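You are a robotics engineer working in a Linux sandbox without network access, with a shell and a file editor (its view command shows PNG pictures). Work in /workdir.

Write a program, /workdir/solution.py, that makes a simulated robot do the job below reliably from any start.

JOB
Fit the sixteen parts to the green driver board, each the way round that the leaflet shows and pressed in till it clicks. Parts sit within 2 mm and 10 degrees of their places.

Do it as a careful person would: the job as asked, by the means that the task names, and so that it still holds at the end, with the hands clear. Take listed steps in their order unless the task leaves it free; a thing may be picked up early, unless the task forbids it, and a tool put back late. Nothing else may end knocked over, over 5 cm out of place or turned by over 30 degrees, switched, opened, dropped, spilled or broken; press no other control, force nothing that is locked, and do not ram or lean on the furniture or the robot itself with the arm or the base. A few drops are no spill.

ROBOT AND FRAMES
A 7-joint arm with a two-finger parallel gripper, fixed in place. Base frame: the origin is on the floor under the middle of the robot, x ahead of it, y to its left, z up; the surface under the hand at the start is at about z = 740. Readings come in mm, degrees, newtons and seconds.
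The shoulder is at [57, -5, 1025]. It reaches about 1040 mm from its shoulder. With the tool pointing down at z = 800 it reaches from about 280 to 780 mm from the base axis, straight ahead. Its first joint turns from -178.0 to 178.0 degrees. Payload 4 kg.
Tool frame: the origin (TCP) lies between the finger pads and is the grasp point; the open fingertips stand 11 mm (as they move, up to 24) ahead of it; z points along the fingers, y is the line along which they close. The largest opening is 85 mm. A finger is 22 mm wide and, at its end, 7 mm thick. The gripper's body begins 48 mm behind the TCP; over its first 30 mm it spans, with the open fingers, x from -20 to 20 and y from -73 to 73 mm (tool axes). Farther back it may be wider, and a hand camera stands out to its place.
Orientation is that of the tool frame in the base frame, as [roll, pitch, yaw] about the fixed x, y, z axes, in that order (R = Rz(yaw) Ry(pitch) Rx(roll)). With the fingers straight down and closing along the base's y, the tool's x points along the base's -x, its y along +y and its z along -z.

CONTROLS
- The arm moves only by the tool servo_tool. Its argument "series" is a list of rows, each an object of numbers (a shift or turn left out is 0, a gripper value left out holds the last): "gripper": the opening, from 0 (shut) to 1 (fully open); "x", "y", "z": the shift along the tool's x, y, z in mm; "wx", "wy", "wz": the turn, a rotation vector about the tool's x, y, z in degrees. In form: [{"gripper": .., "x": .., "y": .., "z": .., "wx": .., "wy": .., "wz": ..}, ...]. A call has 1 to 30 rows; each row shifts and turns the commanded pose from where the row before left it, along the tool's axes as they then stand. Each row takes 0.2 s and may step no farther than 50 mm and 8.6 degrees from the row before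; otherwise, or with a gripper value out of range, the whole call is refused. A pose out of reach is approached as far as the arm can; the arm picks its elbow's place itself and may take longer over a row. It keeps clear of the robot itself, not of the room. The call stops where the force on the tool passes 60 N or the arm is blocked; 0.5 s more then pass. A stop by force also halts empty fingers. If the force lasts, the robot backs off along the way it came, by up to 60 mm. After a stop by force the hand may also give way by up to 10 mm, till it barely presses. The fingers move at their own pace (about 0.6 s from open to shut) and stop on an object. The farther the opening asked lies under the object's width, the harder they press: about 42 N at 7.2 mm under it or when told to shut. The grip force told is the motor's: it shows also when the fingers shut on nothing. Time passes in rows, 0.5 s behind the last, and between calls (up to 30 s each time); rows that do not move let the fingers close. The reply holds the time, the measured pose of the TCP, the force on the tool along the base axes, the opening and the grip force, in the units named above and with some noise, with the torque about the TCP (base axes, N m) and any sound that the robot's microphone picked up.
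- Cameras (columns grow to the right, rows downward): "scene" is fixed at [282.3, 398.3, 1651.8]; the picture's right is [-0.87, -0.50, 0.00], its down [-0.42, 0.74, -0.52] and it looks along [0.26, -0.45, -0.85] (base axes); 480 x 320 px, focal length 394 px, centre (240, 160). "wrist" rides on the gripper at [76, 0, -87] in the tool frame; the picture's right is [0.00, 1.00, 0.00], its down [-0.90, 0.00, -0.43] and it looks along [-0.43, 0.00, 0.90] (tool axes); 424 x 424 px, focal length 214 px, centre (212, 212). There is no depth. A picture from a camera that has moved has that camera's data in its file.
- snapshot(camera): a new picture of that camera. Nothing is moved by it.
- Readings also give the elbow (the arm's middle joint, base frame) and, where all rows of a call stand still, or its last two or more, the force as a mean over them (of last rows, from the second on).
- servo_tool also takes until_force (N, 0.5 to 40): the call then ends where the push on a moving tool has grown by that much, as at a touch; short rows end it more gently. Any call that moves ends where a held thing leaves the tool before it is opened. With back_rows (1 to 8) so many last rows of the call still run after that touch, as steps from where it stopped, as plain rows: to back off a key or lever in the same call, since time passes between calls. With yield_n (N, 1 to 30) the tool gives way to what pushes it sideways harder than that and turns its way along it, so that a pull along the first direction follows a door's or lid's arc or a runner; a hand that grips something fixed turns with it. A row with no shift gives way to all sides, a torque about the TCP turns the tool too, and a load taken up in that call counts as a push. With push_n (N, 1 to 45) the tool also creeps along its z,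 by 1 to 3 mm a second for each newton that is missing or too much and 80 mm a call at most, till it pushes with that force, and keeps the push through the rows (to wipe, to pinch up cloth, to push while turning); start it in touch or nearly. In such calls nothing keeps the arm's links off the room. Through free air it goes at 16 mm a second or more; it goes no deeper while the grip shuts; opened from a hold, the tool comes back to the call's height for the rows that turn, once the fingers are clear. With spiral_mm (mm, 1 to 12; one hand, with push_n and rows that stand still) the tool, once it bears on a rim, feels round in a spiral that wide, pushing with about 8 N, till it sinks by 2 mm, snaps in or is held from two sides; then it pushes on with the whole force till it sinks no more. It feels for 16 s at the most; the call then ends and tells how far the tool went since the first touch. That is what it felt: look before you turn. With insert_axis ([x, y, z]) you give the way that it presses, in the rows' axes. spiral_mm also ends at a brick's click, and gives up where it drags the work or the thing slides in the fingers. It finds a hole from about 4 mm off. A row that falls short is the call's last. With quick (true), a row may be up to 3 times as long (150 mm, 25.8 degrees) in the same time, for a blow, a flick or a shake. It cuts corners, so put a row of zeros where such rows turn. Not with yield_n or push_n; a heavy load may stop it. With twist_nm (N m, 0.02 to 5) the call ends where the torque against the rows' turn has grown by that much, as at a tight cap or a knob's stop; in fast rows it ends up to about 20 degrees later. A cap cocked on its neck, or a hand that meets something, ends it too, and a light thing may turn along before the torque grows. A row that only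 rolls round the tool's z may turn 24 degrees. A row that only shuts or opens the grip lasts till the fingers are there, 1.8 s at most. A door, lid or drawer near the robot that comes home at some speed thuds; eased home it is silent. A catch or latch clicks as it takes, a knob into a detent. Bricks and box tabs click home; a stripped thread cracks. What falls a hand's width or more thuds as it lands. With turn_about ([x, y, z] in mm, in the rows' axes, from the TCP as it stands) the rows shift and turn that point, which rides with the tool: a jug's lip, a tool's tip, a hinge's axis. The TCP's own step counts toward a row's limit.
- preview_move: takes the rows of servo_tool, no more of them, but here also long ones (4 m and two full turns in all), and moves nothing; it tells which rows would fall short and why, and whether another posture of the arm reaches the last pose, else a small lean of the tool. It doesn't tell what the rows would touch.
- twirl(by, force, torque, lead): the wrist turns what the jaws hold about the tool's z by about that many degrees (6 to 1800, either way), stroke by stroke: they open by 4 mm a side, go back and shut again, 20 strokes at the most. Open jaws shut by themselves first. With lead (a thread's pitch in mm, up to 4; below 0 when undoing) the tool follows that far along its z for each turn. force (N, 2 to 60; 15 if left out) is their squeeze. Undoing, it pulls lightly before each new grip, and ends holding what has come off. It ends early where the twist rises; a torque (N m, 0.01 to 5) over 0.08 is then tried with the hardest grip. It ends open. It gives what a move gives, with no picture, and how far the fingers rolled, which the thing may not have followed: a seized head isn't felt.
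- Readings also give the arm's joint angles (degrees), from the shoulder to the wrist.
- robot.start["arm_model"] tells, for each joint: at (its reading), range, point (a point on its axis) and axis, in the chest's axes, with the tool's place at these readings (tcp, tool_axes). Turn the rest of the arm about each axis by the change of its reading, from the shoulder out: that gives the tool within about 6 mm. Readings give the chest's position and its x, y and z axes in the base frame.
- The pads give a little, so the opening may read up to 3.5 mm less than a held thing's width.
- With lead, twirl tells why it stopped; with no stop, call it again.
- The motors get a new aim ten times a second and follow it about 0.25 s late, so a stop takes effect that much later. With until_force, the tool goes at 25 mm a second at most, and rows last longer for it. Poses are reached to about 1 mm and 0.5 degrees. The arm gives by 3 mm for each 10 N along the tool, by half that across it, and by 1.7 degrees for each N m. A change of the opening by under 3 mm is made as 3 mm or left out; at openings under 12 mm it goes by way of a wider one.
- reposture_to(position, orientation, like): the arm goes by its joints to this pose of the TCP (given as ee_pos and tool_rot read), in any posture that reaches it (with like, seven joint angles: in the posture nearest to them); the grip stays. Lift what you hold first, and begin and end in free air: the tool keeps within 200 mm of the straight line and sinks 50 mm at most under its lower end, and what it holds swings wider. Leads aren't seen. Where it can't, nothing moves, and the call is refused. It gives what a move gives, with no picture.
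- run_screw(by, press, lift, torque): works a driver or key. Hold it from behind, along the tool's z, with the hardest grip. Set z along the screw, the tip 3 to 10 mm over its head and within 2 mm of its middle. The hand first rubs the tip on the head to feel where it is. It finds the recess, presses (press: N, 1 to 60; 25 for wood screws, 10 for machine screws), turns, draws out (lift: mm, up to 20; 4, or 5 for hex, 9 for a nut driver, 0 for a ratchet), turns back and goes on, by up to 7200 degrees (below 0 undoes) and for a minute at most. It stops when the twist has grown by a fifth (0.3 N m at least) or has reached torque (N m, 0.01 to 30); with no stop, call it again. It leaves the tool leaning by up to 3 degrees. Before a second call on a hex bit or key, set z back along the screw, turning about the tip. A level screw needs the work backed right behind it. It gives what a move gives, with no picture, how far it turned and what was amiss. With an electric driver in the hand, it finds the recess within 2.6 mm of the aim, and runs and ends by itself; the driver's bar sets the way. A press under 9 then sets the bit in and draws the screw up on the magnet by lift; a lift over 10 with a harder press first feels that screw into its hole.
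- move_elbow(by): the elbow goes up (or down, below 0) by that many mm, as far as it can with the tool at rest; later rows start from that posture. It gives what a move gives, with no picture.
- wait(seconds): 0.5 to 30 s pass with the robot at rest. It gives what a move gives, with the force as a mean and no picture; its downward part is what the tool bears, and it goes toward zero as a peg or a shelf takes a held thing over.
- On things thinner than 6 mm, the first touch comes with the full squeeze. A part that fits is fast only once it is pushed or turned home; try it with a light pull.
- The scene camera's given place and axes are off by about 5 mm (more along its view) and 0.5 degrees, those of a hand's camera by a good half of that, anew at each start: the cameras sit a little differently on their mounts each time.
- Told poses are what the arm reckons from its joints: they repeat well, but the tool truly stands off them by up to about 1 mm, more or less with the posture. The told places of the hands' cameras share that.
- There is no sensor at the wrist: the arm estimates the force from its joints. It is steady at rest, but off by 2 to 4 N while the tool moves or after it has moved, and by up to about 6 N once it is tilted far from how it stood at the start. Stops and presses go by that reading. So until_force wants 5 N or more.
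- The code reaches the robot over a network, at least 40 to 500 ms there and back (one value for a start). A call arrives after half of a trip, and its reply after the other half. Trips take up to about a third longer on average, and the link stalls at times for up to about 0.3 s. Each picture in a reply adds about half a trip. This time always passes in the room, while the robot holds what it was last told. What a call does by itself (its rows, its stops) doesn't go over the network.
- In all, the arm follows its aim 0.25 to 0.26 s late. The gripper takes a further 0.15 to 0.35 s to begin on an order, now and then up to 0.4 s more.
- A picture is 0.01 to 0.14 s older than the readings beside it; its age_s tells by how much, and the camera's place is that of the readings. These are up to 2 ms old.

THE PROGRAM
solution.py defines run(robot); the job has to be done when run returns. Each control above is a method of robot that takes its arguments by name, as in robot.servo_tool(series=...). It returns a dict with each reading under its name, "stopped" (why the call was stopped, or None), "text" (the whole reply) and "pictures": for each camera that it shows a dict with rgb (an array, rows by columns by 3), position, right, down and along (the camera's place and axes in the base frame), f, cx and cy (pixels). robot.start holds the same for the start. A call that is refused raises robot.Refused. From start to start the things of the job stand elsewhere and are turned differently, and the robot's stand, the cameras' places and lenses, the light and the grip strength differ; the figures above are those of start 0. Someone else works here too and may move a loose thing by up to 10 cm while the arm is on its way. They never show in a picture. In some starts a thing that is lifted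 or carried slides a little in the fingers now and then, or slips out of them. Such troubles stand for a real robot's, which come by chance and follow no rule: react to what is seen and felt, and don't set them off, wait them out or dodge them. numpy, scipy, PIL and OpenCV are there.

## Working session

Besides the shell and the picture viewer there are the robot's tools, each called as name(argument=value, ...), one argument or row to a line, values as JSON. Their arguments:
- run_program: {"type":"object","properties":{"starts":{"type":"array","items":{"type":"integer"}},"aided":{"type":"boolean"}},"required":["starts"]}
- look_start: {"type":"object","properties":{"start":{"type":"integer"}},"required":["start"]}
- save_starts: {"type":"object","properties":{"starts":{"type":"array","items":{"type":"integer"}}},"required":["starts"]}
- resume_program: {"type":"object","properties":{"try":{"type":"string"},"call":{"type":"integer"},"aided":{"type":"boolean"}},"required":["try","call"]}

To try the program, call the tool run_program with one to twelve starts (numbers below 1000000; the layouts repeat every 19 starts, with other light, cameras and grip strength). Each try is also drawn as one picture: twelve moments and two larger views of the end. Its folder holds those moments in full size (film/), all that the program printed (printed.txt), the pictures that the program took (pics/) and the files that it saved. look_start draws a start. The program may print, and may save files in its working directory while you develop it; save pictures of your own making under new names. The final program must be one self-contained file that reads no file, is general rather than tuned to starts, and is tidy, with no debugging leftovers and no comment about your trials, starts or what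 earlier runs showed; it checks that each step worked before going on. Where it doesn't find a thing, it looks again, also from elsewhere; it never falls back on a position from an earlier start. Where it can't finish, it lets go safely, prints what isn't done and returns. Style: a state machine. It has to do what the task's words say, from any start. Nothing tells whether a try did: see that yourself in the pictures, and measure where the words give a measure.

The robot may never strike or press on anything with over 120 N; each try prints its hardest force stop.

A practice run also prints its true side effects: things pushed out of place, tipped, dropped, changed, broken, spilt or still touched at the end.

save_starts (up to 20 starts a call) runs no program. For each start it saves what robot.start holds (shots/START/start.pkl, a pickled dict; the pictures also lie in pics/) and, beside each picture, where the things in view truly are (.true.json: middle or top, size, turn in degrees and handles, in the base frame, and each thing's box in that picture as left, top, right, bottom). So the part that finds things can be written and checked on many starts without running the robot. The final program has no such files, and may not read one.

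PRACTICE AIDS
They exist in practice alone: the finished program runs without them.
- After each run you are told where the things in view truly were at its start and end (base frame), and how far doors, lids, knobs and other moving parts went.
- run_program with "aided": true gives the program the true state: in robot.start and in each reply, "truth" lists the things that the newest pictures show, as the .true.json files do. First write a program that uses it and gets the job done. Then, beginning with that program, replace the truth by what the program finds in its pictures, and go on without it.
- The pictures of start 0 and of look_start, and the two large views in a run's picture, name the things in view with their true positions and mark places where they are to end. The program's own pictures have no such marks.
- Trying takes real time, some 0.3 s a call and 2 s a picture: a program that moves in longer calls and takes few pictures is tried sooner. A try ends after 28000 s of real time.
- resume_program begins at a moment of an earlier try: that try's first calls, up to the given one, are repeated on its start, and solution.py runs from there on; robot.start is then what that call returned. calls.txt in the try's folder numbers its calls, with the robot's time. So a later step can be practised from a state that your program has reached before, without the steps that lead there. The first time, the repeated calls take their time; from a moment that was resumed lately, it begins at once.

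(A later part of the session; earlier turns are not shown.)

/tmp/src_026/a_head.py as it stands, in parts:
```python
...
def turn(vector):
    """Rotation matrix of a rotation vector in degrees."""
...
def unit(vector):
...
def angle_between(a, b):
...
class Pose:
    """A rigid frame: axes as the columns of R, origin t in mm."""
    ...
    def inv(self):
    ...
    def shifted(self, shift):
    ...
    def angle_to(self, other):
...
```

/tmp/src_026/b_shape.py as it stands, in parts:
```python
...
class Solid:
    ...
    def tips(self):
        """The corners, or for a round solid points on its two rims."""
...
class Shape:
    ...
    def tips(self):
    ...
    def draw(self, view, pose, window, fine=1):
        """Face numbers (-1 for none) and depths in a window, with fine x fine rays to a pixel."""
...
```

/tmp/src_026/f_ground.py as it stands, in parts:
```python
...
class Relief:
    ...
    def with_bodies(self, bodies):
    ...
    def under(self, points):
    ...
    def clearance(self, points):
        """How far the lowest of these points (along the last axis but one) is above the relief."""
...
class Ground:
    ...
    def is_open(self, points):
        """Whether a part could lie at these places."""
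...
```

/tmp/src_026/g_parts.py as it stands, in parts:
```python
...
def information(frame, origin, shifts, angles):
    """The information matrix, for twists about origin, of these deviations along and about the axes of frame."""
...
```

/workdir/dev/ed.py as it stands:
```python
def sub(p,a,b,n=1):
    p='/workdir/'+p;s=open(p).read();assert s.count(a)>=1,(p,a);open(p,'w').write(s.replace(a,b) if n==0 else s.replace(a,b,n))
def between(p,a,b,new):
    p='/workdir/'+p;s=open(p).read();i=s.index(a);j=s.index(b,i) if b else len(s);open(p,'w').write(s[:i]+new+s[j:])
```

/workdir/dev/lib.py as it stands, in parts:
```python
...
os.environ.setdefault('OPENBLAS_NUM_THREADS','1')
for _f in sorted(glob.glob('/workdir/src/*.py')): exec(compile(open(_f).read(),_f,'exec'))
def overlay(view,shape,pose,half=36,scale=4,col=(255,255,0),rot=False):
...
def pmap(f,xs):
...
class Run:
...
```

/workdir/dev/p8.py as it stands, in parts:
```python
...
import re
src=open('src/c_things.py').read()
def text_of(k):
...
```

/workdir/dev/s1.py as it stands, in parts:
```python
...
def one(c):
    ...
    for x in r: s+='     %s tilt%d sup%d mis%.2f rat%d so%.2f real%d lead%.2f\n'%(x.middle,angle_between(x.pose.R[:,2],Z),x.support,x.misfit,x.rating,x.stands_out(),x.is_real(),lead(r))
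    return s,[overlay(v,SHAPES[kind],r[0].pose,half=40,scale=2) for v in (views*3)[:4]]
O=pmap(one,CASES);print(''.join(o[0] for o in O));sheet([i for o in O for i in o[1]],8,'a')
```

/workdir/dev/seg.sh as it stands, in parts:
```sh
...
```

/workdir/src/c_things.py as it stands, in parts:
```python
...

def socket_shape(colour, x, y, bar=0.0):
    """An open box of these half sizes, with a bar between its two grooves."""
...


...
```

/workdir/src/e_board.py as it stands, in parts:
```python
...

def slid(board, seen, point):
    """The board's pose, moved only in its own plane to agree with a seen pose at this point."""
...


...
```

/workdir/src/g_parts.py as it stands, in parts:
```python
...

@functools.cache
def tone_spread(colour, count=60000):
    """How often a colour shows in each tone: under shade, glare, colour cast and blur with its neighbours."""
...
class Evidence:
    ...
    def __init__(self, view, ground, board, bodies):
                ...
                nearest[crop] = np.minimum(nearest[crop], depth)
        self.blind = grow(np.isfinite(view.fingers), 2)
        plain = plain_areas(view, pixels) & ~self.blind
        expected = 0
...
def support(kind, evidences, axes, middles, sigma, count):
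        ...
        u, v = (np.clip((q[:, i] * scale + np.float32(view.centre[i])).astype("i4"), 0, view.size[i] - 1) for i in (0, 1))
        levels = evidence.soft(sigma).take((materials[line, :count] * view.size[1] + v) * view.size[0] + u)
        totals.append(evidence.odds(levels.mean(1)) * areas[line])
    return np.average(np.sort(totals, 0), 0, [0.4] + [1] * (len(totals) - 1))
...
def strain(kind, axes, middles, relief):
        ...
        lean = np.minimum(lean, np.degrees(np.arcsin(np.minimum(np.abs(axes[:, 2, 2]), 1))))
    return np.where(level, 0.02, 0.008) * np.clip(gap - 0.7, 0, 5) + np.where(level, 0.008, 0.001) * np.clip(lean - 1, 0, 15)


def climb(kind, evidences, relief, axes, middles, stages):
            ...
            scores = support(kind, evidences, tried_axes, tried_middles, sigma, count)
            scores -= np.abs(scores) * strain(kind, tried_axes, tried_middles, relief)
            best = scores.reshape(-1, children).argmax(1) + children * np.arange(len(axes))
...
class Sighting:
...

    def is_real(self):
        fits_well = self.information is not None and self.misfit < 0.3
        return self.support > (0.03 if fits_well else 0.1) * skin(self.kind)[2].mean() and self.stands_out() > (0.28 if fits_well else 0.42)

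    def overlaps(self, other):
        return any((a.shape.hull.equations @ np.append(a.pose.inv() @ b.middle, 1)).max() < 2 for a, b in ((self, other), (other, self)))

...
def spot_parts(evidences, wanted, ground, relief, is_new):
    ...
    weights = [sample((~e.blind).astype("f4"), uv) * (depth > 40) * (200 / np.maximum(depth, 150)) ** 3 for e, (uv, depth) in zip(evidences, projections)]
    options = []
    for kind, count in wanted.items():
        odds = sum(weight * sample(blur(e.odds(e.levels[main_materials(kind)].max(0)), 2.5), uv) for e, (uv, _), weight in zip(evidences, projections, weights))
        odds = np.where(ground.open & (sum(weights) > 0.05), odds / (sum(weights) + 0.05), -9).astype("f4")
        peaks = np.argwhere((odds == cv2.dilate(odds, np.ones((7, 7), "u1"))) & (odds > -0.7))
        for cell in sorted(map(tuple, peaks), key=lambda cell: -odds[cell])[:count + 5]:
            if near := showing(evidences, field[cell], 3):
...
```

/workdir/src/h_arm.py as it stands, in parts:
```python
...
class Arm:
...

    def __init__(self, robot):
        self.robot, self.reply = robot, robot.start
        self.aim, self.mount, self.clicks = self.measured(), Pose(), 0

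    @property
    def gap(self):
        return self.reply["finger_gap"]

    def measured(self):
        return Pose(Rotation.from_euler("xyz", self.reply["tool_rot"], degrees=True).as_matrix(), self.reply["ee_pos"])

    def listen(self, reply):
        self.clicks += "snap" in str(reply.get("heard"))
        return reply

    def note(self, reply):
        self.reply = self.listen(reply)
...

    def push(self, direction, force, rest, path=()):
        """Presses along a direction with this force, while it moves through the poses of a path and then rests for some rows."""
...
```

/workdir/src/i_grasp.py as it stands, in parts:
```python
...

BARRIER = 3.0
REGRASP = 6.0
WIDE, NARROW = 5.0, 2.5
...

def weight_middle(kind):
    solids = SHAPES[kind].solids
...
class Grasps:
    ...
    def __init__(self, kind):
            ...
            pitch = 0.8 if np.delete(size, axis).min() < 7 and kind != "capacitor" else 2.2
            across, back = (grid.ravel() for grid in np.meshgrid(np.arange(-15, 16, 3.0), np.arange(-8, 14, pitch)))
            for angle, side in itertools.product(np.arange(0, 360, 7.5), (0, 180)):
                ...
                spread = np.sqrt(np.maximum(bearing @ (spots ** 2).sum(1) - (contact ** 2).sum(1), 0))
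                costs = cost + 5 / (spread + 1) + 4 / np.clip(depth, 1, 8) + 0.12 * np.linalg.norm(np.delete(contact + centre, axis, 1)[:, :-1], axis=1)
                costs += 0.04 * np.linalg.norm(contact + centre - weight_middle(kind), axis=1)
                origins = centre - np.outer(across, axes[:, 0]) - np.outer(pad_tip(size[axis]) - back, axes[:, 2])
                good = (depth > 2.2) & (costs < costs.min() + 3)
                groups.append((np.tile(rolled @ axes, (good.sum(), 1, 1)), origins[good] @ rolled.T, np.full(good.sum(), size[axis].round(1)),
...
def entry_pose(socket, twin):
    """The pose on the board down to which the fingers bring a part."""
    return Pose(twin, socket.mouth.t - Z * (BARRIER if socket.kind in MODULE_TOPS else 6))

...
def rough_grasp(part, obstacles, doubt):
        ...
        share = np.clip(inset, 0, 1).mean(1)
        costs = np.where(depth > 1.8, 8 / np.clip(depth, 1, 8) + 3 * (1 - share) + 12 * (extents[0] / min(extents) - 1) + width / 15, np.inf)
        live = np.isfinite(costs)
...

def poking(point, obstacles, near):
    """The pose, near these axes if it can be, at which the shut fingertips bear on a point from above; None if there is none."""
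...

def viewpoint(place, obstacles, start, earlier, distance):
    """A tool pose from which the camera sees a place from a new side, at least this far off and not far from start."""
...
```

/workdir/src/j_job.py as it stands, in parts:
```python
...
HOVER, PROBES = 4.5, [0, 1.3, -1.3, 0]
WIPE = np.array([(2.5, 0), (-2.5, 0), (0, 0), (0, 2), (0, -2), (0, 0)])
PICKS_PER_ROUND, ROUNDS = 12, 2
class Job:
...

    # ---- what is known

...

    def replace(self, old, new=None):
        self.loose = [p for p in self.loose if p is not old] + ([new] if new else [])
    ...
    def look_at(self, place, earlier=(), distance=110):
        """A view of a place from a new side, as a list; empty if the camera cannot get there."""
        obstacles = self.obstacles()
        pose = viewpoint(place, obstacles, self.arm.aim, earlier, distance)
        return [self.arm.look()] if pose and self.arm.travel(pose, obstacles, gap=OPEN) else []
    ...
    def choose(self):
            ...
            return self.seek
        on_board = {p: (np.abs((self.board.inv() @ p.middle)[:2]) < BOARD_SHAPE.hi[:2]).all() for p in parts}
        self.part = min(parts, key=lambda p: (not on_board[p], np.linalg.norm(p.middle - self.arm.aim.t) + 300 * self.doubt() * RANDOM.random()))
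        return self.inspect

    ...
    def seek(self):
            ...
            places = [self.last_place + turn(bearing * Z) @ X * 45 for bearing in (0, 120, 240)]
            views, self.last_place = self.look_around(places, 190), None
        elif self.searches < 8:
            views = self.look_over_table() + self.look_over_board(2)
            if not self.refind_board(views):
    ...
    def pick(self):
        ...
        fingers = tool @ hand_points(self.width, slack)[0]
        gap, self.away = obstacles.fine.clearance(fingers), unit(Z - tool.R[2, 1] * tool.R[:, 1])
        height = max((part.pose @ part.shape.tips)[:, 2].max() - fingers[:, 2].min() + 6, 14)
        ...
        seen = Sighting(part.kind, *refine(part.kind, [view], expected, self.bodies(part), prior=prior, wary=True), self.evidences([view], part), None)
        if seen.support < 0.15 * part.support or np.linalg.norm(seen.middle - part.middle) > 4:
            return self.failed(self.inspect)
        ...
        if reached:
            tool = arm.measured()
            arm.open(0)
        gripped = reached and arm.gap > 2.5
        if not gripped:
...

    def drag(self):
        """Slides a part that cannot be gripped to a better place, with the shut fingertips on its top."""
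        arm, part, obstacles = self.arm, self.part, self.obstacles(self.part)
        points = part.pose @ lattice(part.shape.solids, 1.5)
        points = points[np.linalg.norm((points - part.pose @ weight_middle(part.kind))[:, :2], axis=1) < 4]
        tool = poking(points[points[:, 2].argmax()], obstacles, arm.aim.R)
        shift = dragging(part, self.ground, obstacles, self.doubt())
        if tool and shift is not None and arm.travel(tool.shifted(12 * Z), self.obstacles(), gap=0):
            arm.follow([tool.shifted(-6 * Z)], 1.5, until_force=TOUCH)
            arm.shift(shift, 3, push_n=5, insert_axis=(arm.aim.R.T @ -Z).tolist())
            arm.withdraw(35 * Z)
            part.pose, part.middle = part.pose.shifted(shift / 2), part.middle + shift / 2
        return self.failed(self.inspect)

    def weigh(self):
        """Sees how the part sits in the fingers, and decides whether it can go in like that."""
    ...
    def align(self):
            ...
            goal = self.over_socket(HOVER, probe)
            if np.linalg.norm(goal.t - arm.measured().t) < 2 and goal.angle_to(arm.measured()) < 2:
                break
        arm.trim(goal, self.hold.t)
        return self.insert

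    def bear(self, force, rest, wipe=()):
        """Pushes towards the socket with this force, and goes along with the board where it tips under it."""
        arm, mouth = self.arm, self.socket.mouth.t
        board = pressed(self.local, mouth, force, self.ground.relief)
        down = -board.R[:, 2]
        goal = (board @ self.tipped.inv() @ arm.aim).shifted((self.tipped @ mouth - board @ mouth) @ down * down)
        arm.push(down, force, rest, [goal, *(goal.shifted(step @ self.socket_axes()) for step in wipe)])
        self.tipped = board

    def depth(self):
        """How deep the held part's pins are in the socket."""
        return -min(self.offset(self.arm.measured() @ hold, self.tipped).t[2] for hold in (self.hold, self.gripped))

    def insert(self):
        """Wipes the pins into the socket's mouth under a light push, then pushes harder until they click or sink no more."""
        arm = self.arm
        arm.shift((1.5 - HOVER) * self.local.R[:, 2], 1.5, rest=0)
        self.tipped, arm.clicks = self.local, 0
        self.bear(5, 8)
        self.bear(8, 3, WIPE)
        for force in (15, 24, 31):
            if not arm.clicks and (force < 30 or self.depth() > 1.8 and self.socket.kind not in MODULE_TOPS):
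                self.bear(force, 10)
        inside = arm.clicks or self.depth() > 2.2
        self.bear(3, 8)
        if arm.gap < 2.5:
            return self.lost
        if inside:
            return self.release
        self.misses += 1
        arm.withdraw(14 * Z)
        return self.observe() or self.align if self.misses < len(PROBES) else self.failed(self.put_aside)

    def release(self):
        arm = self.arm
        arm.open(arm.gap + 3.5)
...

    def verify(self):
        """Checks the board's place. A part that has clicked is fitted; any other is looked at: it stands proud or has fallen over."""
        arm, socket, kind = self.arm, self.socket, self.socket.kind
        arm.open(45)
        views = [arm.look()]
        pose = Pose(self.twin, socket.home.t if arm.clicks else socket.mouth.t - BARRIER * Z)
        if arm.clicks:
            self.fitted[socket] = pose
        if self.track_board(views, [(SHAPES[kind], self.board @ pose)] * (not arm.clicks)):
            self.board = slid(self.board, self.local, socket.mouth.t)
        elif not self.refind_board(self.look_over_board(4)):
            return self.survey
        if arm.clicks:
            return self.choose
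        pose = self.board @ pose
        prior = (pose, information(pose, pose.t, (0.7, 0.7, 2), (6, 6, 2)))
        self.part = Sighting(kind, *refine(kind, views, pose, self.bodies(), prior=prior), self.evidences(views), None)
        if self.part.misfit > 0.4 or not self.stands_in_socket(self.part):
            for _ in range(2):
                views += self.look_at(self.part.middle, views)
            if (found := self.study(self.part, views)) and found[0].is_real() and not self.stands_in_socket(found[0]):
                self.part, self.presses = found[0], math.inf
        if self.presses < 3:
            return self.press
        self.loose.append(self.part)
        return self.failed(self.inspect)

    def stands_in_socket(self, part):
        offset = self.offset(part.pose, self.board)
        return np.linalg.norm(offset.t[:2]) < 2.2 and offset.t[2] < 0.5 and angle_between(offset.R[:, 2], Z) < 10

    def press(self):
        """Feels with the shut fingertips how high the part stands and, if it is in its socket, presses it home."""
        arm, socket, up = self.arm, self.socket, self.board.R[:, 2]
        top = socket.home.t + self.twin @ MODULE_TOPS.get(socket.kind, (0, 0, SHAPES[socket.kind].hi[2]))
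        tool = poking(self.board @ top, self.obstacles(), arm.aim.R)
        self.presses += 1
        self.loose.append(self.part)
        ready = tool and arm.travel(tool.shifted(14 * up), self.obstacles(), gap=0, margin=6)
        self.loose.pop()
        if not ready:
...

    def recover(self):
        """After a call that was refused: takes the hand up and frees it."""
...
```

```bash
cd /workdir && python3 - <<'E'
exec(open('dev/ed.py').read())
p='src/i_grasp.py'
sub(p,"BARRIER = 3.0\n","ENTRY = 4.0\n")
sub(p,"costs = cost + 5 / (spread + 1) + 4 /","costs = cost + 3 / (spread + 1) + 12 / (spread + 1) ** 2 + 4 /")
sub(p,'''    """The pose on the board down to which the fingers bring a part."""
    return Pose(twin, socket.mouth.t - Z * (BARRIER if socket.kind in MODULE_TOPS else 6))''','''    """The pose on the board down to which the fingers need room to bring a part."""
    return Pose(twin, socket.mouth.t - ENTRY * Z)''')
sub('src/j_job.py',"socket.mouth.t - BARRIER * Z","socket.mouth.t - 3 * Z")
E
cat > dev/s3.py <<'E'
exec(open('dev/lib.py').read())
# re-plans the picks of a run with the present planner
def one(dd):
    R=Run(dd[5:]);out=[];seen=set()
    for e in R.EV:
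        if e[0]!='pick' or (len(sys.argv)>1 and not any(a in e[2] for a in sys.argv[1:])): continue
        n=e[1][-1];G,B,st=R.ground(n);kind=e[2];pose=Pose(*e[3]);s=[s for i,s in enumerate(SOCKETS) if s.kind==kind and i not in st['fitted']][0]
        bodies=[(k.shape,B@k.mouth) for k in SOCKETS]+[(SHAPES[SOCKETS[i].kind],B@Pose(*p)) for i,p in st['fitted'].items()]
        rel=G.relief.with_bodies([(BOARD_SHAPE,B)]+bodies);ob=Obstacles(rel);pose=pose.shifted(-np.clip(rel.clearance(pose@SHAPES[kind].tips),-2,2)*Z)
        pl=Plan(s,B,ob);c=pl.first_grasp(pose,ob,0)
        if not c: out.append('%s %d None'%(kind[:4],n));continue
        g=c[1];cs=g@np.array([[11,0,pad_tip(c[2])],[-11,0,pad_tip(c[2])]]);q=cs[np.abs(cs[:,1]).argmin()];ent=pl.entry(g.inv(),c[2],ob)[0]
        out.append('%s %d c%.1f w%.0f t%d e%.1f '%(kind[:4],n,c[0],c[2],angle_between((pose@g).R[:,2],-Z),ent)+('y%.1f z%.1f'%(q[1]*np.sign(pose.R[2,1]),q[2]) if 'fuse' in kind else 'z%.1f'%cs[:,2].min()))
    return dd[-2:]+' '+' | '.join(out)
print('\n'.join(pmap(one,sorted(glob.glob('runs/028*')))))
E
python3 dev/s3.py fuse chip contr power
```

```text
12 cont 77 c8.3 w18 t37 e0.7 z5.7 | chip 137 c15.1 w16 t24 einf z1.4 | powe 535 c2.3 w20 t7 e0.0 z5.9 | yell 969 None | yell 999 c9.5 w19 t57 e0.7 y-2.1 z12.9 | red  1041 c11.1 w19 t51 e1.3 y-3.0 z16.9
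14 cont 78 c2.4 w18 t7 e0.1 z5.4 | chip 136 c7.6 w36 t36 e1.1 z5.6 | powe 287 c5.7 w42 t0 e0.0 z6.2 | yell 918 c11.0 w19 t35 e2.3 y-2.4 z17.0 | red  959 c10.9 w19 t43 e1.7 y-3.0 z16.7 | red  1022 c10.3 w19 t43 e1.7 y-3.0 z16.7 | red  1052 c10.4 w19 t49 e1.1 y-3.0 z16.9
15 cont 74 c3.0 w18 t23 e0.0 z5.7 | chip 115 None | powe 265 c4.7 w20 t0 e1.0 z5.8 | powe 298 c1.7 w20 t0 e0.0 z5.8 | yell 932 c13.4 w19 t27 e4.6 y-2.5 z16.9 | yell 971 c9.5 w19 t34 e2.3 y-2.4 z17.0 | red  1014 c10.5 w19 t40 e1.7 y-3.0 z16.7
17 cont 70 c4.6 w18 t14 e0.9 z5.2 | chip 127 c15.6 w16 t30 einf z1.4 | chip 165 c3.5 w36 t0 e0.0 z5.7 | powe 284 c2.6 w20 t1 e0.0 z5.8 | yell 702 c11.5 w19 t28 e3.4 y-2.6 z20.3 | red  758 c10.5 w19 t43 e1.7 y-3.0 z16.7 | red  795 None | red  897 c22.8 w19 t17 einf y-1.3 z10.8 | red  933 c10.7 w19 t50 e1.1 y-3.0 z16.9
t3 cont 66 c3.1 w18 t7 e0.0 z5.4 | chip 123 c46.7 w36 t29 einf z-0.4 | chip 161 c10.5 w36 t28 e2.8 z4.6 | chip 190 c3.5 w36 t0 e0.0 z5.7 | powe 325 c8.7 w42 t19 e1.1 z5.0 | yell 920 c39.2 w19 t40 einf y-3.1 z8.0 | yell 948 c20.2 w4 t45 einf y0.0 z16.6 | yell 988 c6.7 w4 t59 e0.7 y0.0 z4.3 | red  1027 c10.9 w19 t42 e1.7 y-3.0 z16.7 | red  1075 c10.8 w19 t43 e1.7 y-3.0 z16.7
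t5 cont 85 c1.8 w18 t0 e0.0 z5.7 | chip 140 c4.7 w36 t15 e0.2 z6.0 | powe 245 c2.1 w20 t7 e0.0 z6.3 | yell 785 None | yell 825 c10.2 w19 t35 e2.7 y-2.4 z17.0 | red  876 c10.7 w19 t58 e1.7 y-2.1 z12.9
```

```bash
cd /workdir && sed 's#/workdir/src/#/workdir/bak/028/#' dev/lib.py > /tmp/lib_old.py && sed "s#dev/lib.py#/tmp/lib_old.py#" dev/s3.py > /tmp/s3_old.py && python3 /tmp/s3_old.py chip; python3 dev/s3.py chip;  dev/seg.sh 028_start15 100 120
```

```text
12 chip 137 c7.8 w16 t24 e1.7 z3.0
14 chip 136 c6.6 w36 t36 e1.1 z4.3
15 chip 115 c13.7 w16 t36 e1.6 z3.1
17 chip 127 c14.3 w16 t30 einf z1.4 | chip 165 c2.7 w16 t0 e0.0 z4.2
t3 chip 123 c31.1 w36 t51 einf z-6.8 | chip 161 c8.9 w36 t28 e2.8 z4.6 | chip 190 c2.7 w16 t0 e0.0 z4.2
t5 chip 140 c4.2 w36 t15 e0.2 z4.5
12 chip 137 c15.1 w16 t24 einf z1.4
14 chip 136 c7.6 w36 t36 e1.1 z5.6
15 chip 115 None
17 chip 127 c15.6 w16 t30 einf z1.4 | chip 165 c3.5 w36 t0 e0.0 z5.7
t3 chip 123 c46.7 w36 t29 einf z-0.4 | chip 161 c10.5 w36 t28 e2.8 z4.6 | chip 190 c3.5 w36 t0 e0.0 z5.7
t5 chip 140 c4.7 w36 t15 e0.2 z6.0
#111 t181 PICK 
 grasp 13.7 w16.4 s2.5 tilt-36
 #115 seen [0.2 0. 0.2] sup735 mis0.28
```

```bash
cd /workdir && python3 - <<'E'
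exec(open('dev/ed.py').read())
p='src/i_grasp.py'
sub(p,"(costs < costs.min() + 3)","(costs < costs.min() + 4)")
sub(p,"np.arange(-15, 16, 3.0), np.arange(-8, 14, pitch)","np.arange(-15, 16, 1.5 if \"fuse\" in kind else 3), np.arange(-8, 14, pitch)")
E
time python3 dev/s3.py chip fuse; python3 - <<'E'
exec(open('/workdir/dev/lib.py').read())
for k in SHAPES: t=time.time();g=grasps_of(k);print(k,len(g.costs),len(stands(k)),round(time.time()-t,1),g.on_level.nbytes//2**20)
E
```

```text
12 chip 137 c12.5 w16 t38 e3.4 z3.5 | yell 969 None | yell 999 c9.4 w19 t57 e0.7 y-1.7 z13.6 | red  1041 c10.0 w19 t51 e1.3 y-1.8 z16.0
14 chip 136 c7.6 w36 t36 e1.1 z5.6 | yell 918 c10.9 w19 t43 e1.6 y-2.9 z18.8 | red  959 c9.7 w19 t51 e1.1 y-1.8 z16.0 | red  1022 c10.3 w19 t43 e1.7 y-3.0 z16.7 | red  1052 c9.4 w19 t49 e1.1 y-1.8 z16.0
15 chip 115 c21.8 w16 t36 e2.4 z3.1 | yell 932 c11.9 w19 t27 e3.7 y-1.8 z17.3 | yell 971 c9.4 w19 t49 e1.1 y-1.8 z16.0 | red  1014 c9.7 w19 t47 e1.1 y-1.8 z16.0
17 chip 127 c15.6 w16 t30 einf z1.4 | chip 165 c3.5 w36 t0 e0.0 z5.7 | yell 702 c10.5 w19 t28 e3.2 y-1.9 z19.0 | red  758 c9.6 w19 t50 e1.1 y-1.8 z16.0 | red  795 None | red  897 c21.9 w19 t17 einf y-1.3 z10.8 | red  933 c9.7 w19 t50 e1.1 y-1.8 z16.0
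t3 chip 123 c33.8 w36 t51 einf z-6.8 | chip 161 c10.4 w36 t28 e2.8 z5.0 | chip 190 c3.5 w36 t0 e0.0 z5.7 | yell 920 c38.2 w19 t45 einf y-2.0 z8.3 | yell 948 c20.2 w4 t45 einf y0.0 z16.6 | yell 988 c6.7 w4 t59 e0.7 y0.0 z4.3 | red  1027 c9.9 w19 t50 e1.1 y-1.8 z16.0 | red  1075 c9.8 w19 t50 e1.1 y-1.8 z16.0
t5 chip 140 c4.7 w36 t15 e0.2 z6.0 | yell 785 None | yell 825 c10.2 w19 t43 e2.2 y-1.9 z15.6 | red  876 c10.2 w19 t51 e1.4 y-1.8 z16.0
controller 37082 4 0.1 0
chip 41422 6 0.1 0
capacitor 76032 25 0.4 7
power module 38990 8 0.1 1
driver 38120 6 0.1 0
plug 23648 6 0.1 0
relay 27980 6 0.1 0
yellow fuse 50868 5 0.1 0
red fuse 50868 5 0.1 0
real	0m14.902s
user	0m28.841s
sys	0m0.264s
```

```bash
cd /workdir && python3 - <<'E'
exec(open('dev/ed.py').read())
# ---- evidence: hidden points count for nothing; good fits that stand out are real
p='src/g_parts.py'
sub(p,"        self.blind = grow(np.isfinite(view.fingers), 2)\n","        self.blind, self.hidden_from = grow(np.isfinite(view.fingers), 2), (nearest + 2).astype(\"f2\")\n")
sub(p,"""        levels = evidence.soft(sigma).take((materials[line, :count] * view.size[1] + v) * view.size[0] + u)
""","""        pixels = v * view.size[0] + u
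        levels = evidence.soft(sigma).take(materials[line, :count] * evidence.blind.size + pixels)
        levels[q[:, 2] > evidence.hidden_from.take(pixels)] = evidence.ZERO
""")
between(p,"    def is_real(self):","    def overlaps",'''    def is_real(self):
        misfit, strength = 1 if self.information is None else self.misfit, self.support / skin(self.kind)[2].mean()
        needed = [rarity for most, least, rarity in ((0.25, -0.3, 0.8), (0.3, 0.03, 0.28), (math.inf, 0.1, 0.42)) if misfit < most and strength > least]
        return bool(needed) and self.stands_out() > min(needed)

''')
# ---- arm
p='src/h_arm.py'
sub(p,'''    def push(self, direction''','''    def grip(self, width):
        """Shuts the fingers by steps until they touch, so that a part settles between them before it is squeezed."""
        for gap in np.arange(width - 1.5, 2, -3.2):
            self.open(gap)
            if self.reply["grasp_force"] > 4:
                break
        self.open(0)

    def give(self):
        """How far the tool gives way outwards for each newton that it pushes down with."""
        outward = (self.aim.t - SHOULDER) * (1, 1, 0)
        return 0.0003 * outward - 0.045 * unit(outward)

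    def push(self, direction''')
# ---- grasps
p='src/i_grasp.py'
sub(p,'''    options = []
    for yaw in range(0, 360, 15):
        closing = pointing_down(yaw)[:, 1]
        extents = [np.ptp(points @ turn(skewed * Z) @ closing) for skewed in (0, -12, 12)]
        width, centre = 2.0 * math.ceil(extents[0] / 2), (points @ closing).min() + extents[0] / 2
''','''    extents = np.array([np.ptp(points @ pointing_down(yaw)[:, 1]) for yaw in range(180)])
    askew, options = extents / ndimage.minimum_filter1d(extents, 91, mode="wrap") - 1, []
    for yaw in extents.argmin() + np.arange(0, 360, 10):
        if askew[yaw % 180] > 0.25 + 0.03 * doubt:
            continue
        closing, extent = pointing_down(yaw)[:, 1], extents[yaw % 180]
        width, centre = 2.0 * math.ceil(extent / 2), (points @ closing).min() + extent / 2
''')
sub(p,"12 * (extents[0] / min(extents) - 1) + width / 15","14 * askew[yaw % 180] + width / 15")
between(p,"def poking(","def viewpoint(",'''def poking(point, obstacles, near, gap=0, stroke=0 * Z):
    """The cost and the pose, near these axes, with which the shut fingertips or one open one bear on a point and go along a stroke."""
    leans = [0 * Z] + [leaning(angle, bearing_of(point) + side) for angle in (10, 20, 30, 42) for side in (0, 45, -45, 90, -90)]
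    axes = np.array([pointing_down(yaw_and_lean(near)[0] + yaw, lean) for lean in leans for yaw in range(0, 360, 15)])
    middle, half = ((0, gap / 2 + 3.5), (11, 3.5)) if gap else (0, (11, 7))
    lowest = np.c_[middle + np.clip(axes[:, 2, :2] * -10, -1, 1) * half, np.full(len(axes), pad_tip(gap))]
    origins = point - np.einsum("nij,nj->ni", axes, lowest)
    costs = gap / 50 + 12 * (1 + axes[:, 2, 2]) - np.einsum("nij,ij->n", axes, near) / 4
    shares = np.linspace(0, 1, 1 + math.ceil(np.linalg.norm(stroke) / 10))
    for share in shares:
        live = np.isfinite(costs)
        costs[live] += handling(axes[live], origins[live] + share * stroke, np.full(live.sum(), gap), obstacles, 0, lift=25) / len(shares)
    return costs.min(), Pose(axes[costs.argmin()], origins[costs.argmin()])


def dragging(part, board, ground, obstacles, doubt):
    """How a fingertip on a part can slide it to more open ground: (cost, tool pose, opening, level shift) or None."""
    points, middle = part.pose @ lattice(part.shape.solids, 1.5), part.pose @ weight_middle(part.kind)
    top = max(points[np.linalg.norm((points - middle)[:, :2], axis=1) < 4], key=lambda point: point[2])
    core, heading = middle + (points[::7] - middle) * (0.7, 0.7, 1), math.degrees(math.atan2(board.R[1, 0], board.R[0, 0]))
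    ring, strokes = np.array([turn(bearing * Z) @ X * radius for bearing in range(0, 360, 20) for radius in (14, 22, 30)]), []
    for bearing, length in itertools.product(heading + np.arange(0, 360, 15), (18, 32, 50, 72)):
        shift = turn(bearing * Z) @ X * length
        place, path = middle + shift, core + np.linspace(0, 1, length // 3)[1:, None, None] * shift
        if obstacles.exact.clearance(path).min() > -2 and ground.is_open(place + ring * 1.5).all():
            crowding = np.clip(obstacles.exact.under(place + ring) - obstacles.exact.under(path[-1]).min(), 0, 12).mean()
            strokes.append((crowding + max(np.linalg.norm(place[:2]) - 650, 0) / 40 + length / 60 + doubt * RANDOM.random() / 3, shift))
    for cost, shift in sorted(strokes, key=lambda stroke: stroke[0])[:20]:
        options = [(*poking(top, obstacles, pointing_down(heading), gap, shift), gap, shift) for gap in (0, 28, 44, 60, 76)]
        if np.isfinite((best := min(options, key=lambda option: option[0]))[0]):
            return best
    return None


''')
# ---- job
p='src/j_job.py'
sub(p,"WIPE = np.array([(2.5, 0), (-2.5, 0), (0, 0), (0, 2), (0, -2), (0, 0)])","WIPE = np.array([(2.8, 0), (-2.8, 0), (0, 0), (0, 1.8), (0, -1.8), (0, 0)])")
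between(p,"    def __init__(self, robot):\n        self.arm = Arm","    # ---- what is known",'''    def __init__(self, robot):
        self.arm = Arm(robot)
        self.board = self.ground = None
        self.loose, self.fitted, self.mirages = [], {}, []
        self.tries, self.surveys, self.round = collections.Counter(), 0, 1
        # The socket being filled, the part for it and the search for that part.
        self.socket = self.part = self.last_place = None
        self.searches, self.unsure = 0, False
        # The part's pose in the tool when it was gripped and now, and the plan for it.
        self.gripped = self.hold = self.plan = self.twin = self.place = None
        self.width = 0
        # The board as it shows around the socket, its pose under the push, and the tries at this socket.
        self.local = self.tipped = None
        self.borne = self.misses = self.presses = 0

''')
sub(p,"self.look_over_table() + self.look_over_board(2)","self.look_over_table() + self.look_over_board(4)")
sub(p,'''            views, self.last_place = self.look_around(places, 190), None
''','''            views = self.look_around(places, 190) + (self.look_over_board(3) if self.is_over_board(self.last_place, 50) else [])
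            self.last_place = None
''')
sub(p,'''        on_board = {p: (np.abs((self.board.inv() @ p.middle)[:2]) < BOARD_SHAPE.hi[:2]).all() for p in parts}
        self.part = min(parts, key=lambda p: (not on_board[p], np.linalg.norm(p.middle - self.arm.aim.t) + 300 * self.doubt() * RANDOM.random()))
''','''        self.part = min(parts, key=lambda p: (not self.is_over_board(p.middle),
                                              np.linalg.norm(p.middle - self.arm.aim.t) + 300 * self.doubt() * RANDOM.random()))
''')
sub(p,'''    def replace(self, old''','''    def is_over_board(self, place, margin=0):
        return (np.abs((self.board.inv() @ place)[:2]) < BOARD_SHAPE.hi[:2] + margin).all()

    def replace(self, old''')
sub(p,'''        gap, self.away = obstacles.fine''','''        gap, away = obstacles.fine''')
sub(p,"self.away","away",0)
sub(p,"if seen.support < 0.15 * part.support or np.linalg","if seen.support < 0.15 * part.support and not seen.is_real() or np.linalg")
sub(p,'''            tool = arm.measured()
            arm.open(0)
''','''            tool = arm.measured()
            arm.grip(self.width)
''')
between(p,"    def drag(self):","    def weigh(self)",'''    def drag(self):
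        """Slides a part that cannot be gripped to a better place, with a fingertip on its top."""
        arm, part = self.arm, self.part
        if choice := dragging(part, self.board, self.ground, self.obstacles(part), self.doubt()):
            _, tool, gap, shift = choice
            if arm.travel(tool.shifted(40 * Z), self.obstacles(), gap=gap):
                arm.reach(tool.shifted(4 * Z), 5, rest=0)
                arm.push(-Z, 5, 10)
                arm.follow([arm.aim.shifted(shift)], 3, push_n=5, insert_axis=(arm.aim.R.T @ -Z).tolist())
                arm.withdraw(45 * Z)
                part.pose, part.middle = part.pose.shifted(shift * 0.7), part.middle + shift * 0.7
        return self.failed(self.inspect)

''')
sub(p,'''        obstacles = self.obstacles()
        cost, self.twin = self.plan.entry''','''        middle, obstacles = SHAPES[self.socket.kind].middle, self.obstacles()
        if "fuse" in self.socket.kind and np.linalg.norm(self.hold @ middle - self.gripped @ middle) > 2 + self.doubt() / 3:
            return self.failed(self.put_aside)
        cost, self.twin = self.plan.entry''')
between(p,"            if np.linalg.norm(goal.t - arm.measured().t) < 2 and","    def release(self)",'''            if np.linalg.norm(goal.t - arm.measured().t) < 2 and goal.angle_to(arm.measured()) < 2:
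                break
        if arm.measured().t[2] > goal.t[2] + 3:
            return self.failed(self.unblock)
        arm.trim(goal, self.hold.t)
        return self.insert

    def unblock(self):
        """Something is in the way at the socket: frees the hand and goes to see what it is."""
        self.arm.withdraw(25 * Z)
        self.put_aside()
        self.arm.clicks = self.presses = 0
        return self.verify if not self.hold and self.look_at(self.board @ self.socket.mouth.t) else self.recover

    def bear(self, force, rest, wipe=()):
        """Pushes towards the socket with this force. It makes up for the arm's give, and goes along where the board tips."""
        arm, mouth = self.arm, self.socket.mouth.t
        board = pressed(self.local, mouth, force, self.ground.relief)
        down = -board.R[:, 2]
        goal = (board @ self.tipped.inv() @ arm.aim).shifted((self.tipped @ mouth - board @ mouth) @ down * down + (self.borne - force) * arm.give())
        arm.push(down, force, rest, [goal, *(goal.shifted(step @ self.socket_axes()) for step in wipe)])
        self.tipped, self.borne = board, force

    def pins(self):
        """Where the held part's pins are in the frame of the socket's mouth, by the deeper of the two reckonings of the hold."""
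        now, first = (self.offset(self.arm.measured() @ hold, self.tipped).t for hold in (self.hold, self.gripped))
        return np.array([*now[:2], min(now[2], first[2])])

    def insert(self):
        """Wipes the pins into the socket's mouth under a light push, then pushes harder until they click, stick or slip aside."""
        arm, slipped = self.arm, False
        arm.shift((1.5 - HOVER) * self.local.R[:, 2], 1.5, rest=0)
        self.tipped, self.borne, arm.clicks = self.local, 0, 0
        self.bear(5, 8)
        if self.pins()[2] > -3.5:
            self.bear(11, 3, WIPE * (0.7 if "fuse" in self.socket.kind else 1))
        entered = self.pins()
        for force, least_depth in ((17, -math.inf), (24, -math.inf), (31, 2.5)):
            if not arm.clicks and not slipped and -self.pins()[2] > least_depth:
                self.bear(force, 10)
                slipped = np.linalg.norm((self.pins() - entered)[:2]) > 2
        deep = -self.pins()[2] > 3.5 - 0.25 * self.misses and not slipped
        self.bear(3, 8)
        if arm.gap < 2.5:
            return self.lost
        if deep or arm.clicks and self.pins()[2] < 0:
            return self.release
        self.misses += 1
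        arm.withdraw(14 * Z)
        return self.observe() or self.align if self.misses < len(PROBES) and not slipped else self.failed(self.put_aside)

''')
between(p,"    def verify(self):","    def recover(self)",'''    def verify(self):
        """Checks the board's place. A part that has clicked is fitted; any other is looked at: it stands proud or has fallen over."""
        arm, socket, kind = self.arm, self.socket, self.socket.kind
        arm.open(45)
        views = [arm.look()]
        pose = Pose(self.twin, socket.home.t if arm.clicks else socket.mouth.t - 3 * Z)
        if arm.clicks:
            self.fitted[socket] = pose
        if self.track_board(views, [(SHAPES[kind], self.board @ pose)] * (not arm.clicks)):
            self.board = slid(self.board, self.local, socket.mouth.t)
        elif not self.refind_board(self.look_over_board(4)):
            return self.survey
        if arm.clicks:
            return self.choose
        pose = self.board @ pose
        prior = (pose, information(pose, pose.t, (0.7, 0.7, 2), (6, 6, 2)))
        self.part = Sighting(kind, *refine(kind, views, pose, self.bodies(), prior=prior), self.evidences(views), None)
        if self.part.misfit > 0.4 or not self.stands_in_socket(self.part) or self.presses > 1:
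            for _ in range(2):
                views += self.look_at(self.part.middle, views)
            if (found := self.study(self.part, views)) and found[0].is_real():
                self.part = found[0]
                if not self.stands_in_socket(self.part):
                    self.presses = math.inf
                elif self.presses and self.offset(self.part.pose, self.board).t[2] < socket.home.t[2] + 0.7:
                    return self.settle
        if self.presses < 3:
            return self.press
        self.loose.append(self.part)
        return self.failed(self.inspect)

    def stands_in_socket(self, part):
        offset = min((self.offset(part.pose @ Pose(twin), self.board) for twin in twins(part.kind)), key=Pose().angle_to)
        return np.linalg.norm(offset.t[:2]) < 2.2 and offset.t[2] < 0.5 and offset.angle_to(Pose()) < 11

    def press(self):
        """Feels with the shut fingertips how high the part stands and, if it is in its socket, presses it home."""
        arm, socket, up = self.arm, self.socket, self.board.R[:, 2]
        top = socket.home.t + self.twin @ MODULE_TOPS.get(socket.kind, (0, 0, SHAPES[socket.kind].hi[2]))
        cost, tool = poking(self.board @ top, self.obstacles(), arm.aim.R)
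        self.presses += 1
        self.loose.append(self.part)
        ready = np.isfinite(cost) and arm.travel(tool.shifted(14 * up), self.obstacles(), gap=0, margin=6)
        self.loose.pop()
        if not ready:
            return self.verify

        def height():
            return (self.tipped.inv() @ (arm.measured() @ (tool.inv() @ (self.board @ top))) - top)[2]

        self.local, self.tipped, self.borne, home = self.board, self.board, 0, False
        arm.reach(tool.shifted(1 * up), 3)
        self.bear(6, 8)
        if -2.5 < height() < 5.5:
            for force in (22, 28 + 4 * self.presses):
                if not arm.clicks:
                    self.bear(force, 12)
            home = self.presses > 1 and height() < 0.8
        else:
            self.presses = math.inf
        self.bear(3, 6)
        arm.withdraw(40 * up)
        return self.settle if home else self.verify

    def settle(self):
        """The part is as deep as it goes, though no click was heard."""
        self.fitted[self.socket] = Pose(self.twin, self.socket.home.t)
        return self.choose

    # ---- states: ending

    def review(self):
        """Looks the board over. Feels for a part that does not show in its socket, and goes back to sockets that are empty."""
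        views = self.look_over_board(4)
        if views and self.refind_board(views):
            for socket in self.fitted:
                if not self.tries["reviewed", socket] and looks_empty(views, self.board, socket, self.fitted):
                    self.tries["reviewed", socket] += 1
                    pose = self.fitted.pop(socket)
                    self.socket, self.twin, self.presses, self.arm.clicks = socket, pose.R, 1, 0
                    self.part = Sighting(socket.kind, self.board @ pose, None, 0.17, self.evidences(views[:1]), None)
                    return self.press
        self.round += 1
        return self.choose if len(self.fitted) < len(SOCKETS) and self.round <= ROUNDS else self.leave

''')
p='src/e_board.py'
sub(p,"def slid(board",'''def looks_empty(views, board, socket, fitted):
    """Whether the bare socket explains the views much better than its part does."""
    others, mouth = [(SHAPES[s.kind], board @ pose) for s, pose in fitted.items() if s is not socket], board @ socket.mouth
    ratios = []
    for view in views:
        bare = patch_of(view, socket.shape, mouth, others, 0.9, stiffness=5)
        part = patch_of(view, SHAPES[socket.kind], board @ fitted[socket], others + [(socket.shape, mouth)], 0.9, stiffness=5)
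        if bare and part and bare.shown > 0.7 * bare.cover.sum() and part.shown > 0.5 * part.cover.sum():
            ratios.append(bare.misfit / part.misfit)
    return bool(ratios) and np.median(ratios) < 0.42


def slid(board''')
E
python3 dev/s2.py; python3 - <<'E'
s=open('/workdir/dev/s1.py').read()
s=s.replace("CASES=[","CASES=[('028_start12',172),('028_start12',189),('028_start12',201),('028_start3',607),('028_start3',614),('028_start14',1020),('028_start12',1118)]#[")
open('/workdir/dev/s1.py','w').write(s)
E
python3 dev/s1.py
```

```text
contro 6 spot 6 false 0 located 6.0 &real 6.0 true real 6.0 sup [1.5  2.15] mis [0.35 0.65] so [0.98 1.  ]
chip 5 spot 2 false 0 located 3.0 &real 3.0 true real 5.0 sup [0.14 0.35] mis [0.38 0.48] so [0.51 0.94]
capaci 6 spot 4 false 1 located 3.0 &real 3.0 true real 4.0 sup [-0.07  0.55] mis [0.37 0.46] so [0.8  0.97]
power  6 spot 5 false 0 located 6.0 &real 6.0 true real 6.0 sup [0.95 1.13] mis [0.43 0.58] so [0.99 1.  ]
driver 6 spot 6 false 0 located 6.0 &real 6.0 true real 6.0 sup [0.81 1.  ] mis [0.55 0.81] so [1. 1.]
plug 18 spot 8 false 5 located 5.0 &real 5.0 true real 14.0 sup [-0.66  0.13] mis [0.19 0.35] so [0.93 0.99]
yellow 6 spot 0 false 2 located 2.0 &real 2.0 true real 3.0 sup [-0.72 -0.14] mis [0.27 0.37] so [0.98 1.  ]
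('028_start12', 172) chip [165, 168, 172] truth [473.0, -60.0, 779.0] tilt 23
     [473.52 -59.6  778.96] tilt22 sup117 mis0.30 rat58 so0.84 real1 lead0.13
     [473.5  -59.57 778.96] tilt22 sup73 mis0.63 rat-62 so0.81 real1 lead0.13
     [472.12 -58.46 779.99] tilt154 sup-89 mis0.90 rat-268 so0.79 real0 lead0.13
('028_start12', 189) chip [182, 185, 189] truth [471.0, -64.0, 779.0] tilt 24
     [472.37 -61.94 762.77] tilt179 sup-17 mis0.01 rat147 so0.66 real0 lead0.02
     [472.37 -61.6  762.9 ] tilt177 sup-15 mis0.01 rat140 so0.66 real0 lead0.02
     [473.19 -62.25 761.26] tilt17 sup-25 mis0.08 rat30 so0.62 real0 lead0.02
('028_start12', 201) chip [193, 197, 201] truth [471.0, -64.0, 779.0] tilt 24
     [471.48 -63.26 763.83] tilt173 sup-28 mis0.09 rat15 so0.54 real0 lead0.04
     [472.   -61.44 765.02] tilt6 sup13 mis0.19 rat-9 so0.54 real1 lead0.04
     [471.97 -61.47 765.19] tilt6 sup5 mis0.24 rat-37 so0.55 real0 lead0.04
('028_start3', 607) plug [597, 600, 607] truth [735.0, 89.0, 780.0] tilt 2
     [735.95  92.68 780.49] tilt176 sup107 mis0.32 rat56 so0.88 real1 lead0.11
     [735.95  88.87 781.78] tilt87 sup100 mis0.46 rat19 so0.96 real1 lead0.11
     [736.85  90.34 780.65] tilt82 sup106 mis0.54 rat15 so0.85 real1 lead0.11
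('028_start3', 614) plug [610, 614] truth [735.0, 89.0, 780.0] tilt 2
     [742.91  98.69 768.54] tilt22 sup76 mis0.50 rat-16 so0.64 real1 lead-0.05
     [742.05  97.47 769.38] tilt17 sup71 mis0.56 rat-29 so0.66 real1 lead-0.05
     [736.31  91.81 783.09] tilt158 sup-18 mis0.37 rat-79 so0.81 real0 lead-0.05
('028_start14', 1020) red fuse [1000, 1004, 1008, 1011, 1015, 1019] truth [520.0, 85.0, 765.0] tilt 88
     [520.35  84.69 765.93] tilt88 sup374 mis0.46 rat283 so0.98 real1 lead0.76
     [520.21  85.   765.93] tilt106 sup22 mis0.98 rat-68 so0.94 real1 lead0.76
     [523.51  71.35 779.38] tilt14 sup-179 mis0.63 rat-244 so0.69 real0 lead0.76
('028_start12', 1118) red fuse [1108, 1111, 1114, 1118] truth [508.0, 23.0, 768.0] tilt 87
     [508.03  23.67 768.06] tilt88 sup358 mis0.26 rat325 so0.88 real1 lead0.91
     [508.24  23.79 769.77] tilt73 sup361 mis0.45 rat264 so0.89 real1 lead0.91
     [506.94  24.   767.  ] tilt116 sup25 mis0.70 rat-65 so0.89 real1 lead0.91
```

```bash
cd /workdir && python3 - <<'E'
exec(open('dev/ed.py').read())
p='src/g_parts.py'
sub(p,'''    return np.where(level, 0.02, 0.008) * np.clip(gap - 0.7, 0, 5) + np.where(level, 0.008, 0.001) * np.clip(lean - 1, 0, 15)
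''','''    cores = middles + axes @ (weight_middle(kind) - shape.middle)
    buried = np.clip(relief.under(cores) - cores[:, 2], 0, 6)
    return np.where(level, 0.02, 0.008) * np.clip(gap - 0.7, 0, 5) + np.where(level, 0.008, 0.001) * np.clip(lean - 1, 0, 15) + 0.25 * buried
''')
sub(p,"scores -= np.abs(scores) * strain(","scores -= np.maximum(scores, skin(kind)[2].mean()) * strain(")
s=open('src/i_grasp.py').read();i=s.index("def weight_middle");j=s.index("@functools.cache\ndef stands");w=s[i:j];open('src/i_grasp.py','w').write(s[:i]+s[j:])
sub('src/c_things.py',"def socket_shape(","@functools.cache\n"+w+"def socket_shape(")
s=open('dev/s1.py').read()
s=s.replace("    return s,[","""    if c[0].endswith('3'):
        T=Sighting(kind,*refine(kind,views,Pose(*R.get('verify',597)[0][3]),bodies),E,rel);s+='   TRUE %s sup%d mis%.2f rat%d %s\\n'%(T.middle,T.support,T.misfit,T.rating,[int(support(kind,[e],T.pose.R[None],T.middle[None],0.6,360)[0]) for e in E])
        def om(e):
            lab=SHAPES[kind].draw(e.view,T.pose,(0,0,424,424))[0];m=np.where(lab>=0,SHAPES[kind].material[lab],main_materials(kind)[-1])
            o=e.odds(np.take_along_axis(e.levels,m[None],0)[0]);v=View.__new__(View);v.__dict__=dict(e.view.__dict__);v.rgb=np.dstack([np.clip(-o*110,0,255),np.clip(o*110,0,255),0*o]).astype('u1');return overlay(v,SHAPES[kind],T.pose,half=40,scale=2,col=(255,255,255))
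        print([v.rgb[tuple(v.project(T.pose@np.array([0,3,19.7]))[0].astype(int)[::-1])] for v in views])
        return s,[x for e in (E*2)[:4] for x in (overlay(e.view,SHAPES[kind],T.pose,half=40,scale=2),om(e))]
    return s,[""").replace("(views*3)[:4]","(views*4)[:8]")
open('dev/s1.py','w').write(s)
E
python3 dev/s1.py | head -24
```

```text
[array([ 51, 117,  59], dtype=uint8), array([ 68, 156,  97], dtype=uint8)]
[array([ 65, 139,  75], dtype=uint8), array([ 66, 142,  83], dtype=uint8), array([ 51, 116,  59], dtype=uint8)]
('028_start12', 172) chip [165, 168, 172] truth [473.0, -60.0, 779.0] tilt 23
     [473.52 -59.6  778.96] tilt22 sup117 mis0.30 rat59 so0.84 real1 lead0.13
     [473.49 -59.58 778.96] tilt22 sup69 mis0.63 rat-65 so0.81 real1 lead0.13
     [471.48 -67.43 773.31] tilt92 sup1 mis0.87 rat-176 so0.50 real0 lead0.13
('028_start12', 189) chip [182, 185, 189] truth [471.0, -64.0, 779.0] tilt 24
     [471.96 -63.59 779.01] tilt23 sup-6 mis0.28 rat-56 so0.65 real0 lead-0.13
     [471.99 -63.58 778.99] tilt23 sup-54 mis0.59 rat-182 so0.65 real0 lead-0.13
     [471.49 -63.3  777.75] tilt155 sup-197 mis0.67 rat-348 so0.67 real0 lead-0.13
('028_start12', 201) chip [193, 197, 201] truth [471.0, -64.0, 779.0] tilt 24
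     [471.61 -63.69 774.69] tilt7 sup-10 mis0.57 rat-141 so0.64 real0 lead-0.32
     [471.66 -63.42 774.61] tilt8 sup-84 mis0.80 rat-243 so0.56 real0 lead-0.32
     [472.11 -63.75 773.85] tilt165 sup-115 mis0.69 rat-317 so0.52 real0 lead-0.32
('028_start3', 607) plug [597, 600, 607] truth [735.0, 89.0, 780.0] tilt 2
     [735.72  90.41 780.96] tilt70 sup123 mis0.53 rat31 so0.91 real1 lead0.02
     [737.48  91.42 779.12] tilt117 sup127 mis0.61 rat24 so0.85 real1 lead0.02
     [738.92  92.17 777.4 ] tilt108 sup97 mis0.59 rat-1 so0.87 real1 lead0.02
   TRUE [734.43  87.77 782.04] sup78 mis0.28 rat39 [316, -278, -16]
('028_start3', 614) plug [610, 614] truth [735.0, 89.0, 780.0] tilt 2
     [734.95  89.52 780.66] tilt2 sup-61 mis0.15 rat-52 so0.99 real1 lead-0.15
     [735.75  91.87 783.83] tilt154 sup-13 mis0.36 rat-73 so0.97 real0 lead-0.15
     [736.31  91.81 783.09] tilt158 sup-18 mis0.37 rat-79 so0.81 real0 lead-0.15
   TRUE [734.12  87.42 783.31] sup-103 mis0.39 rat-167 [-12, -329]
```

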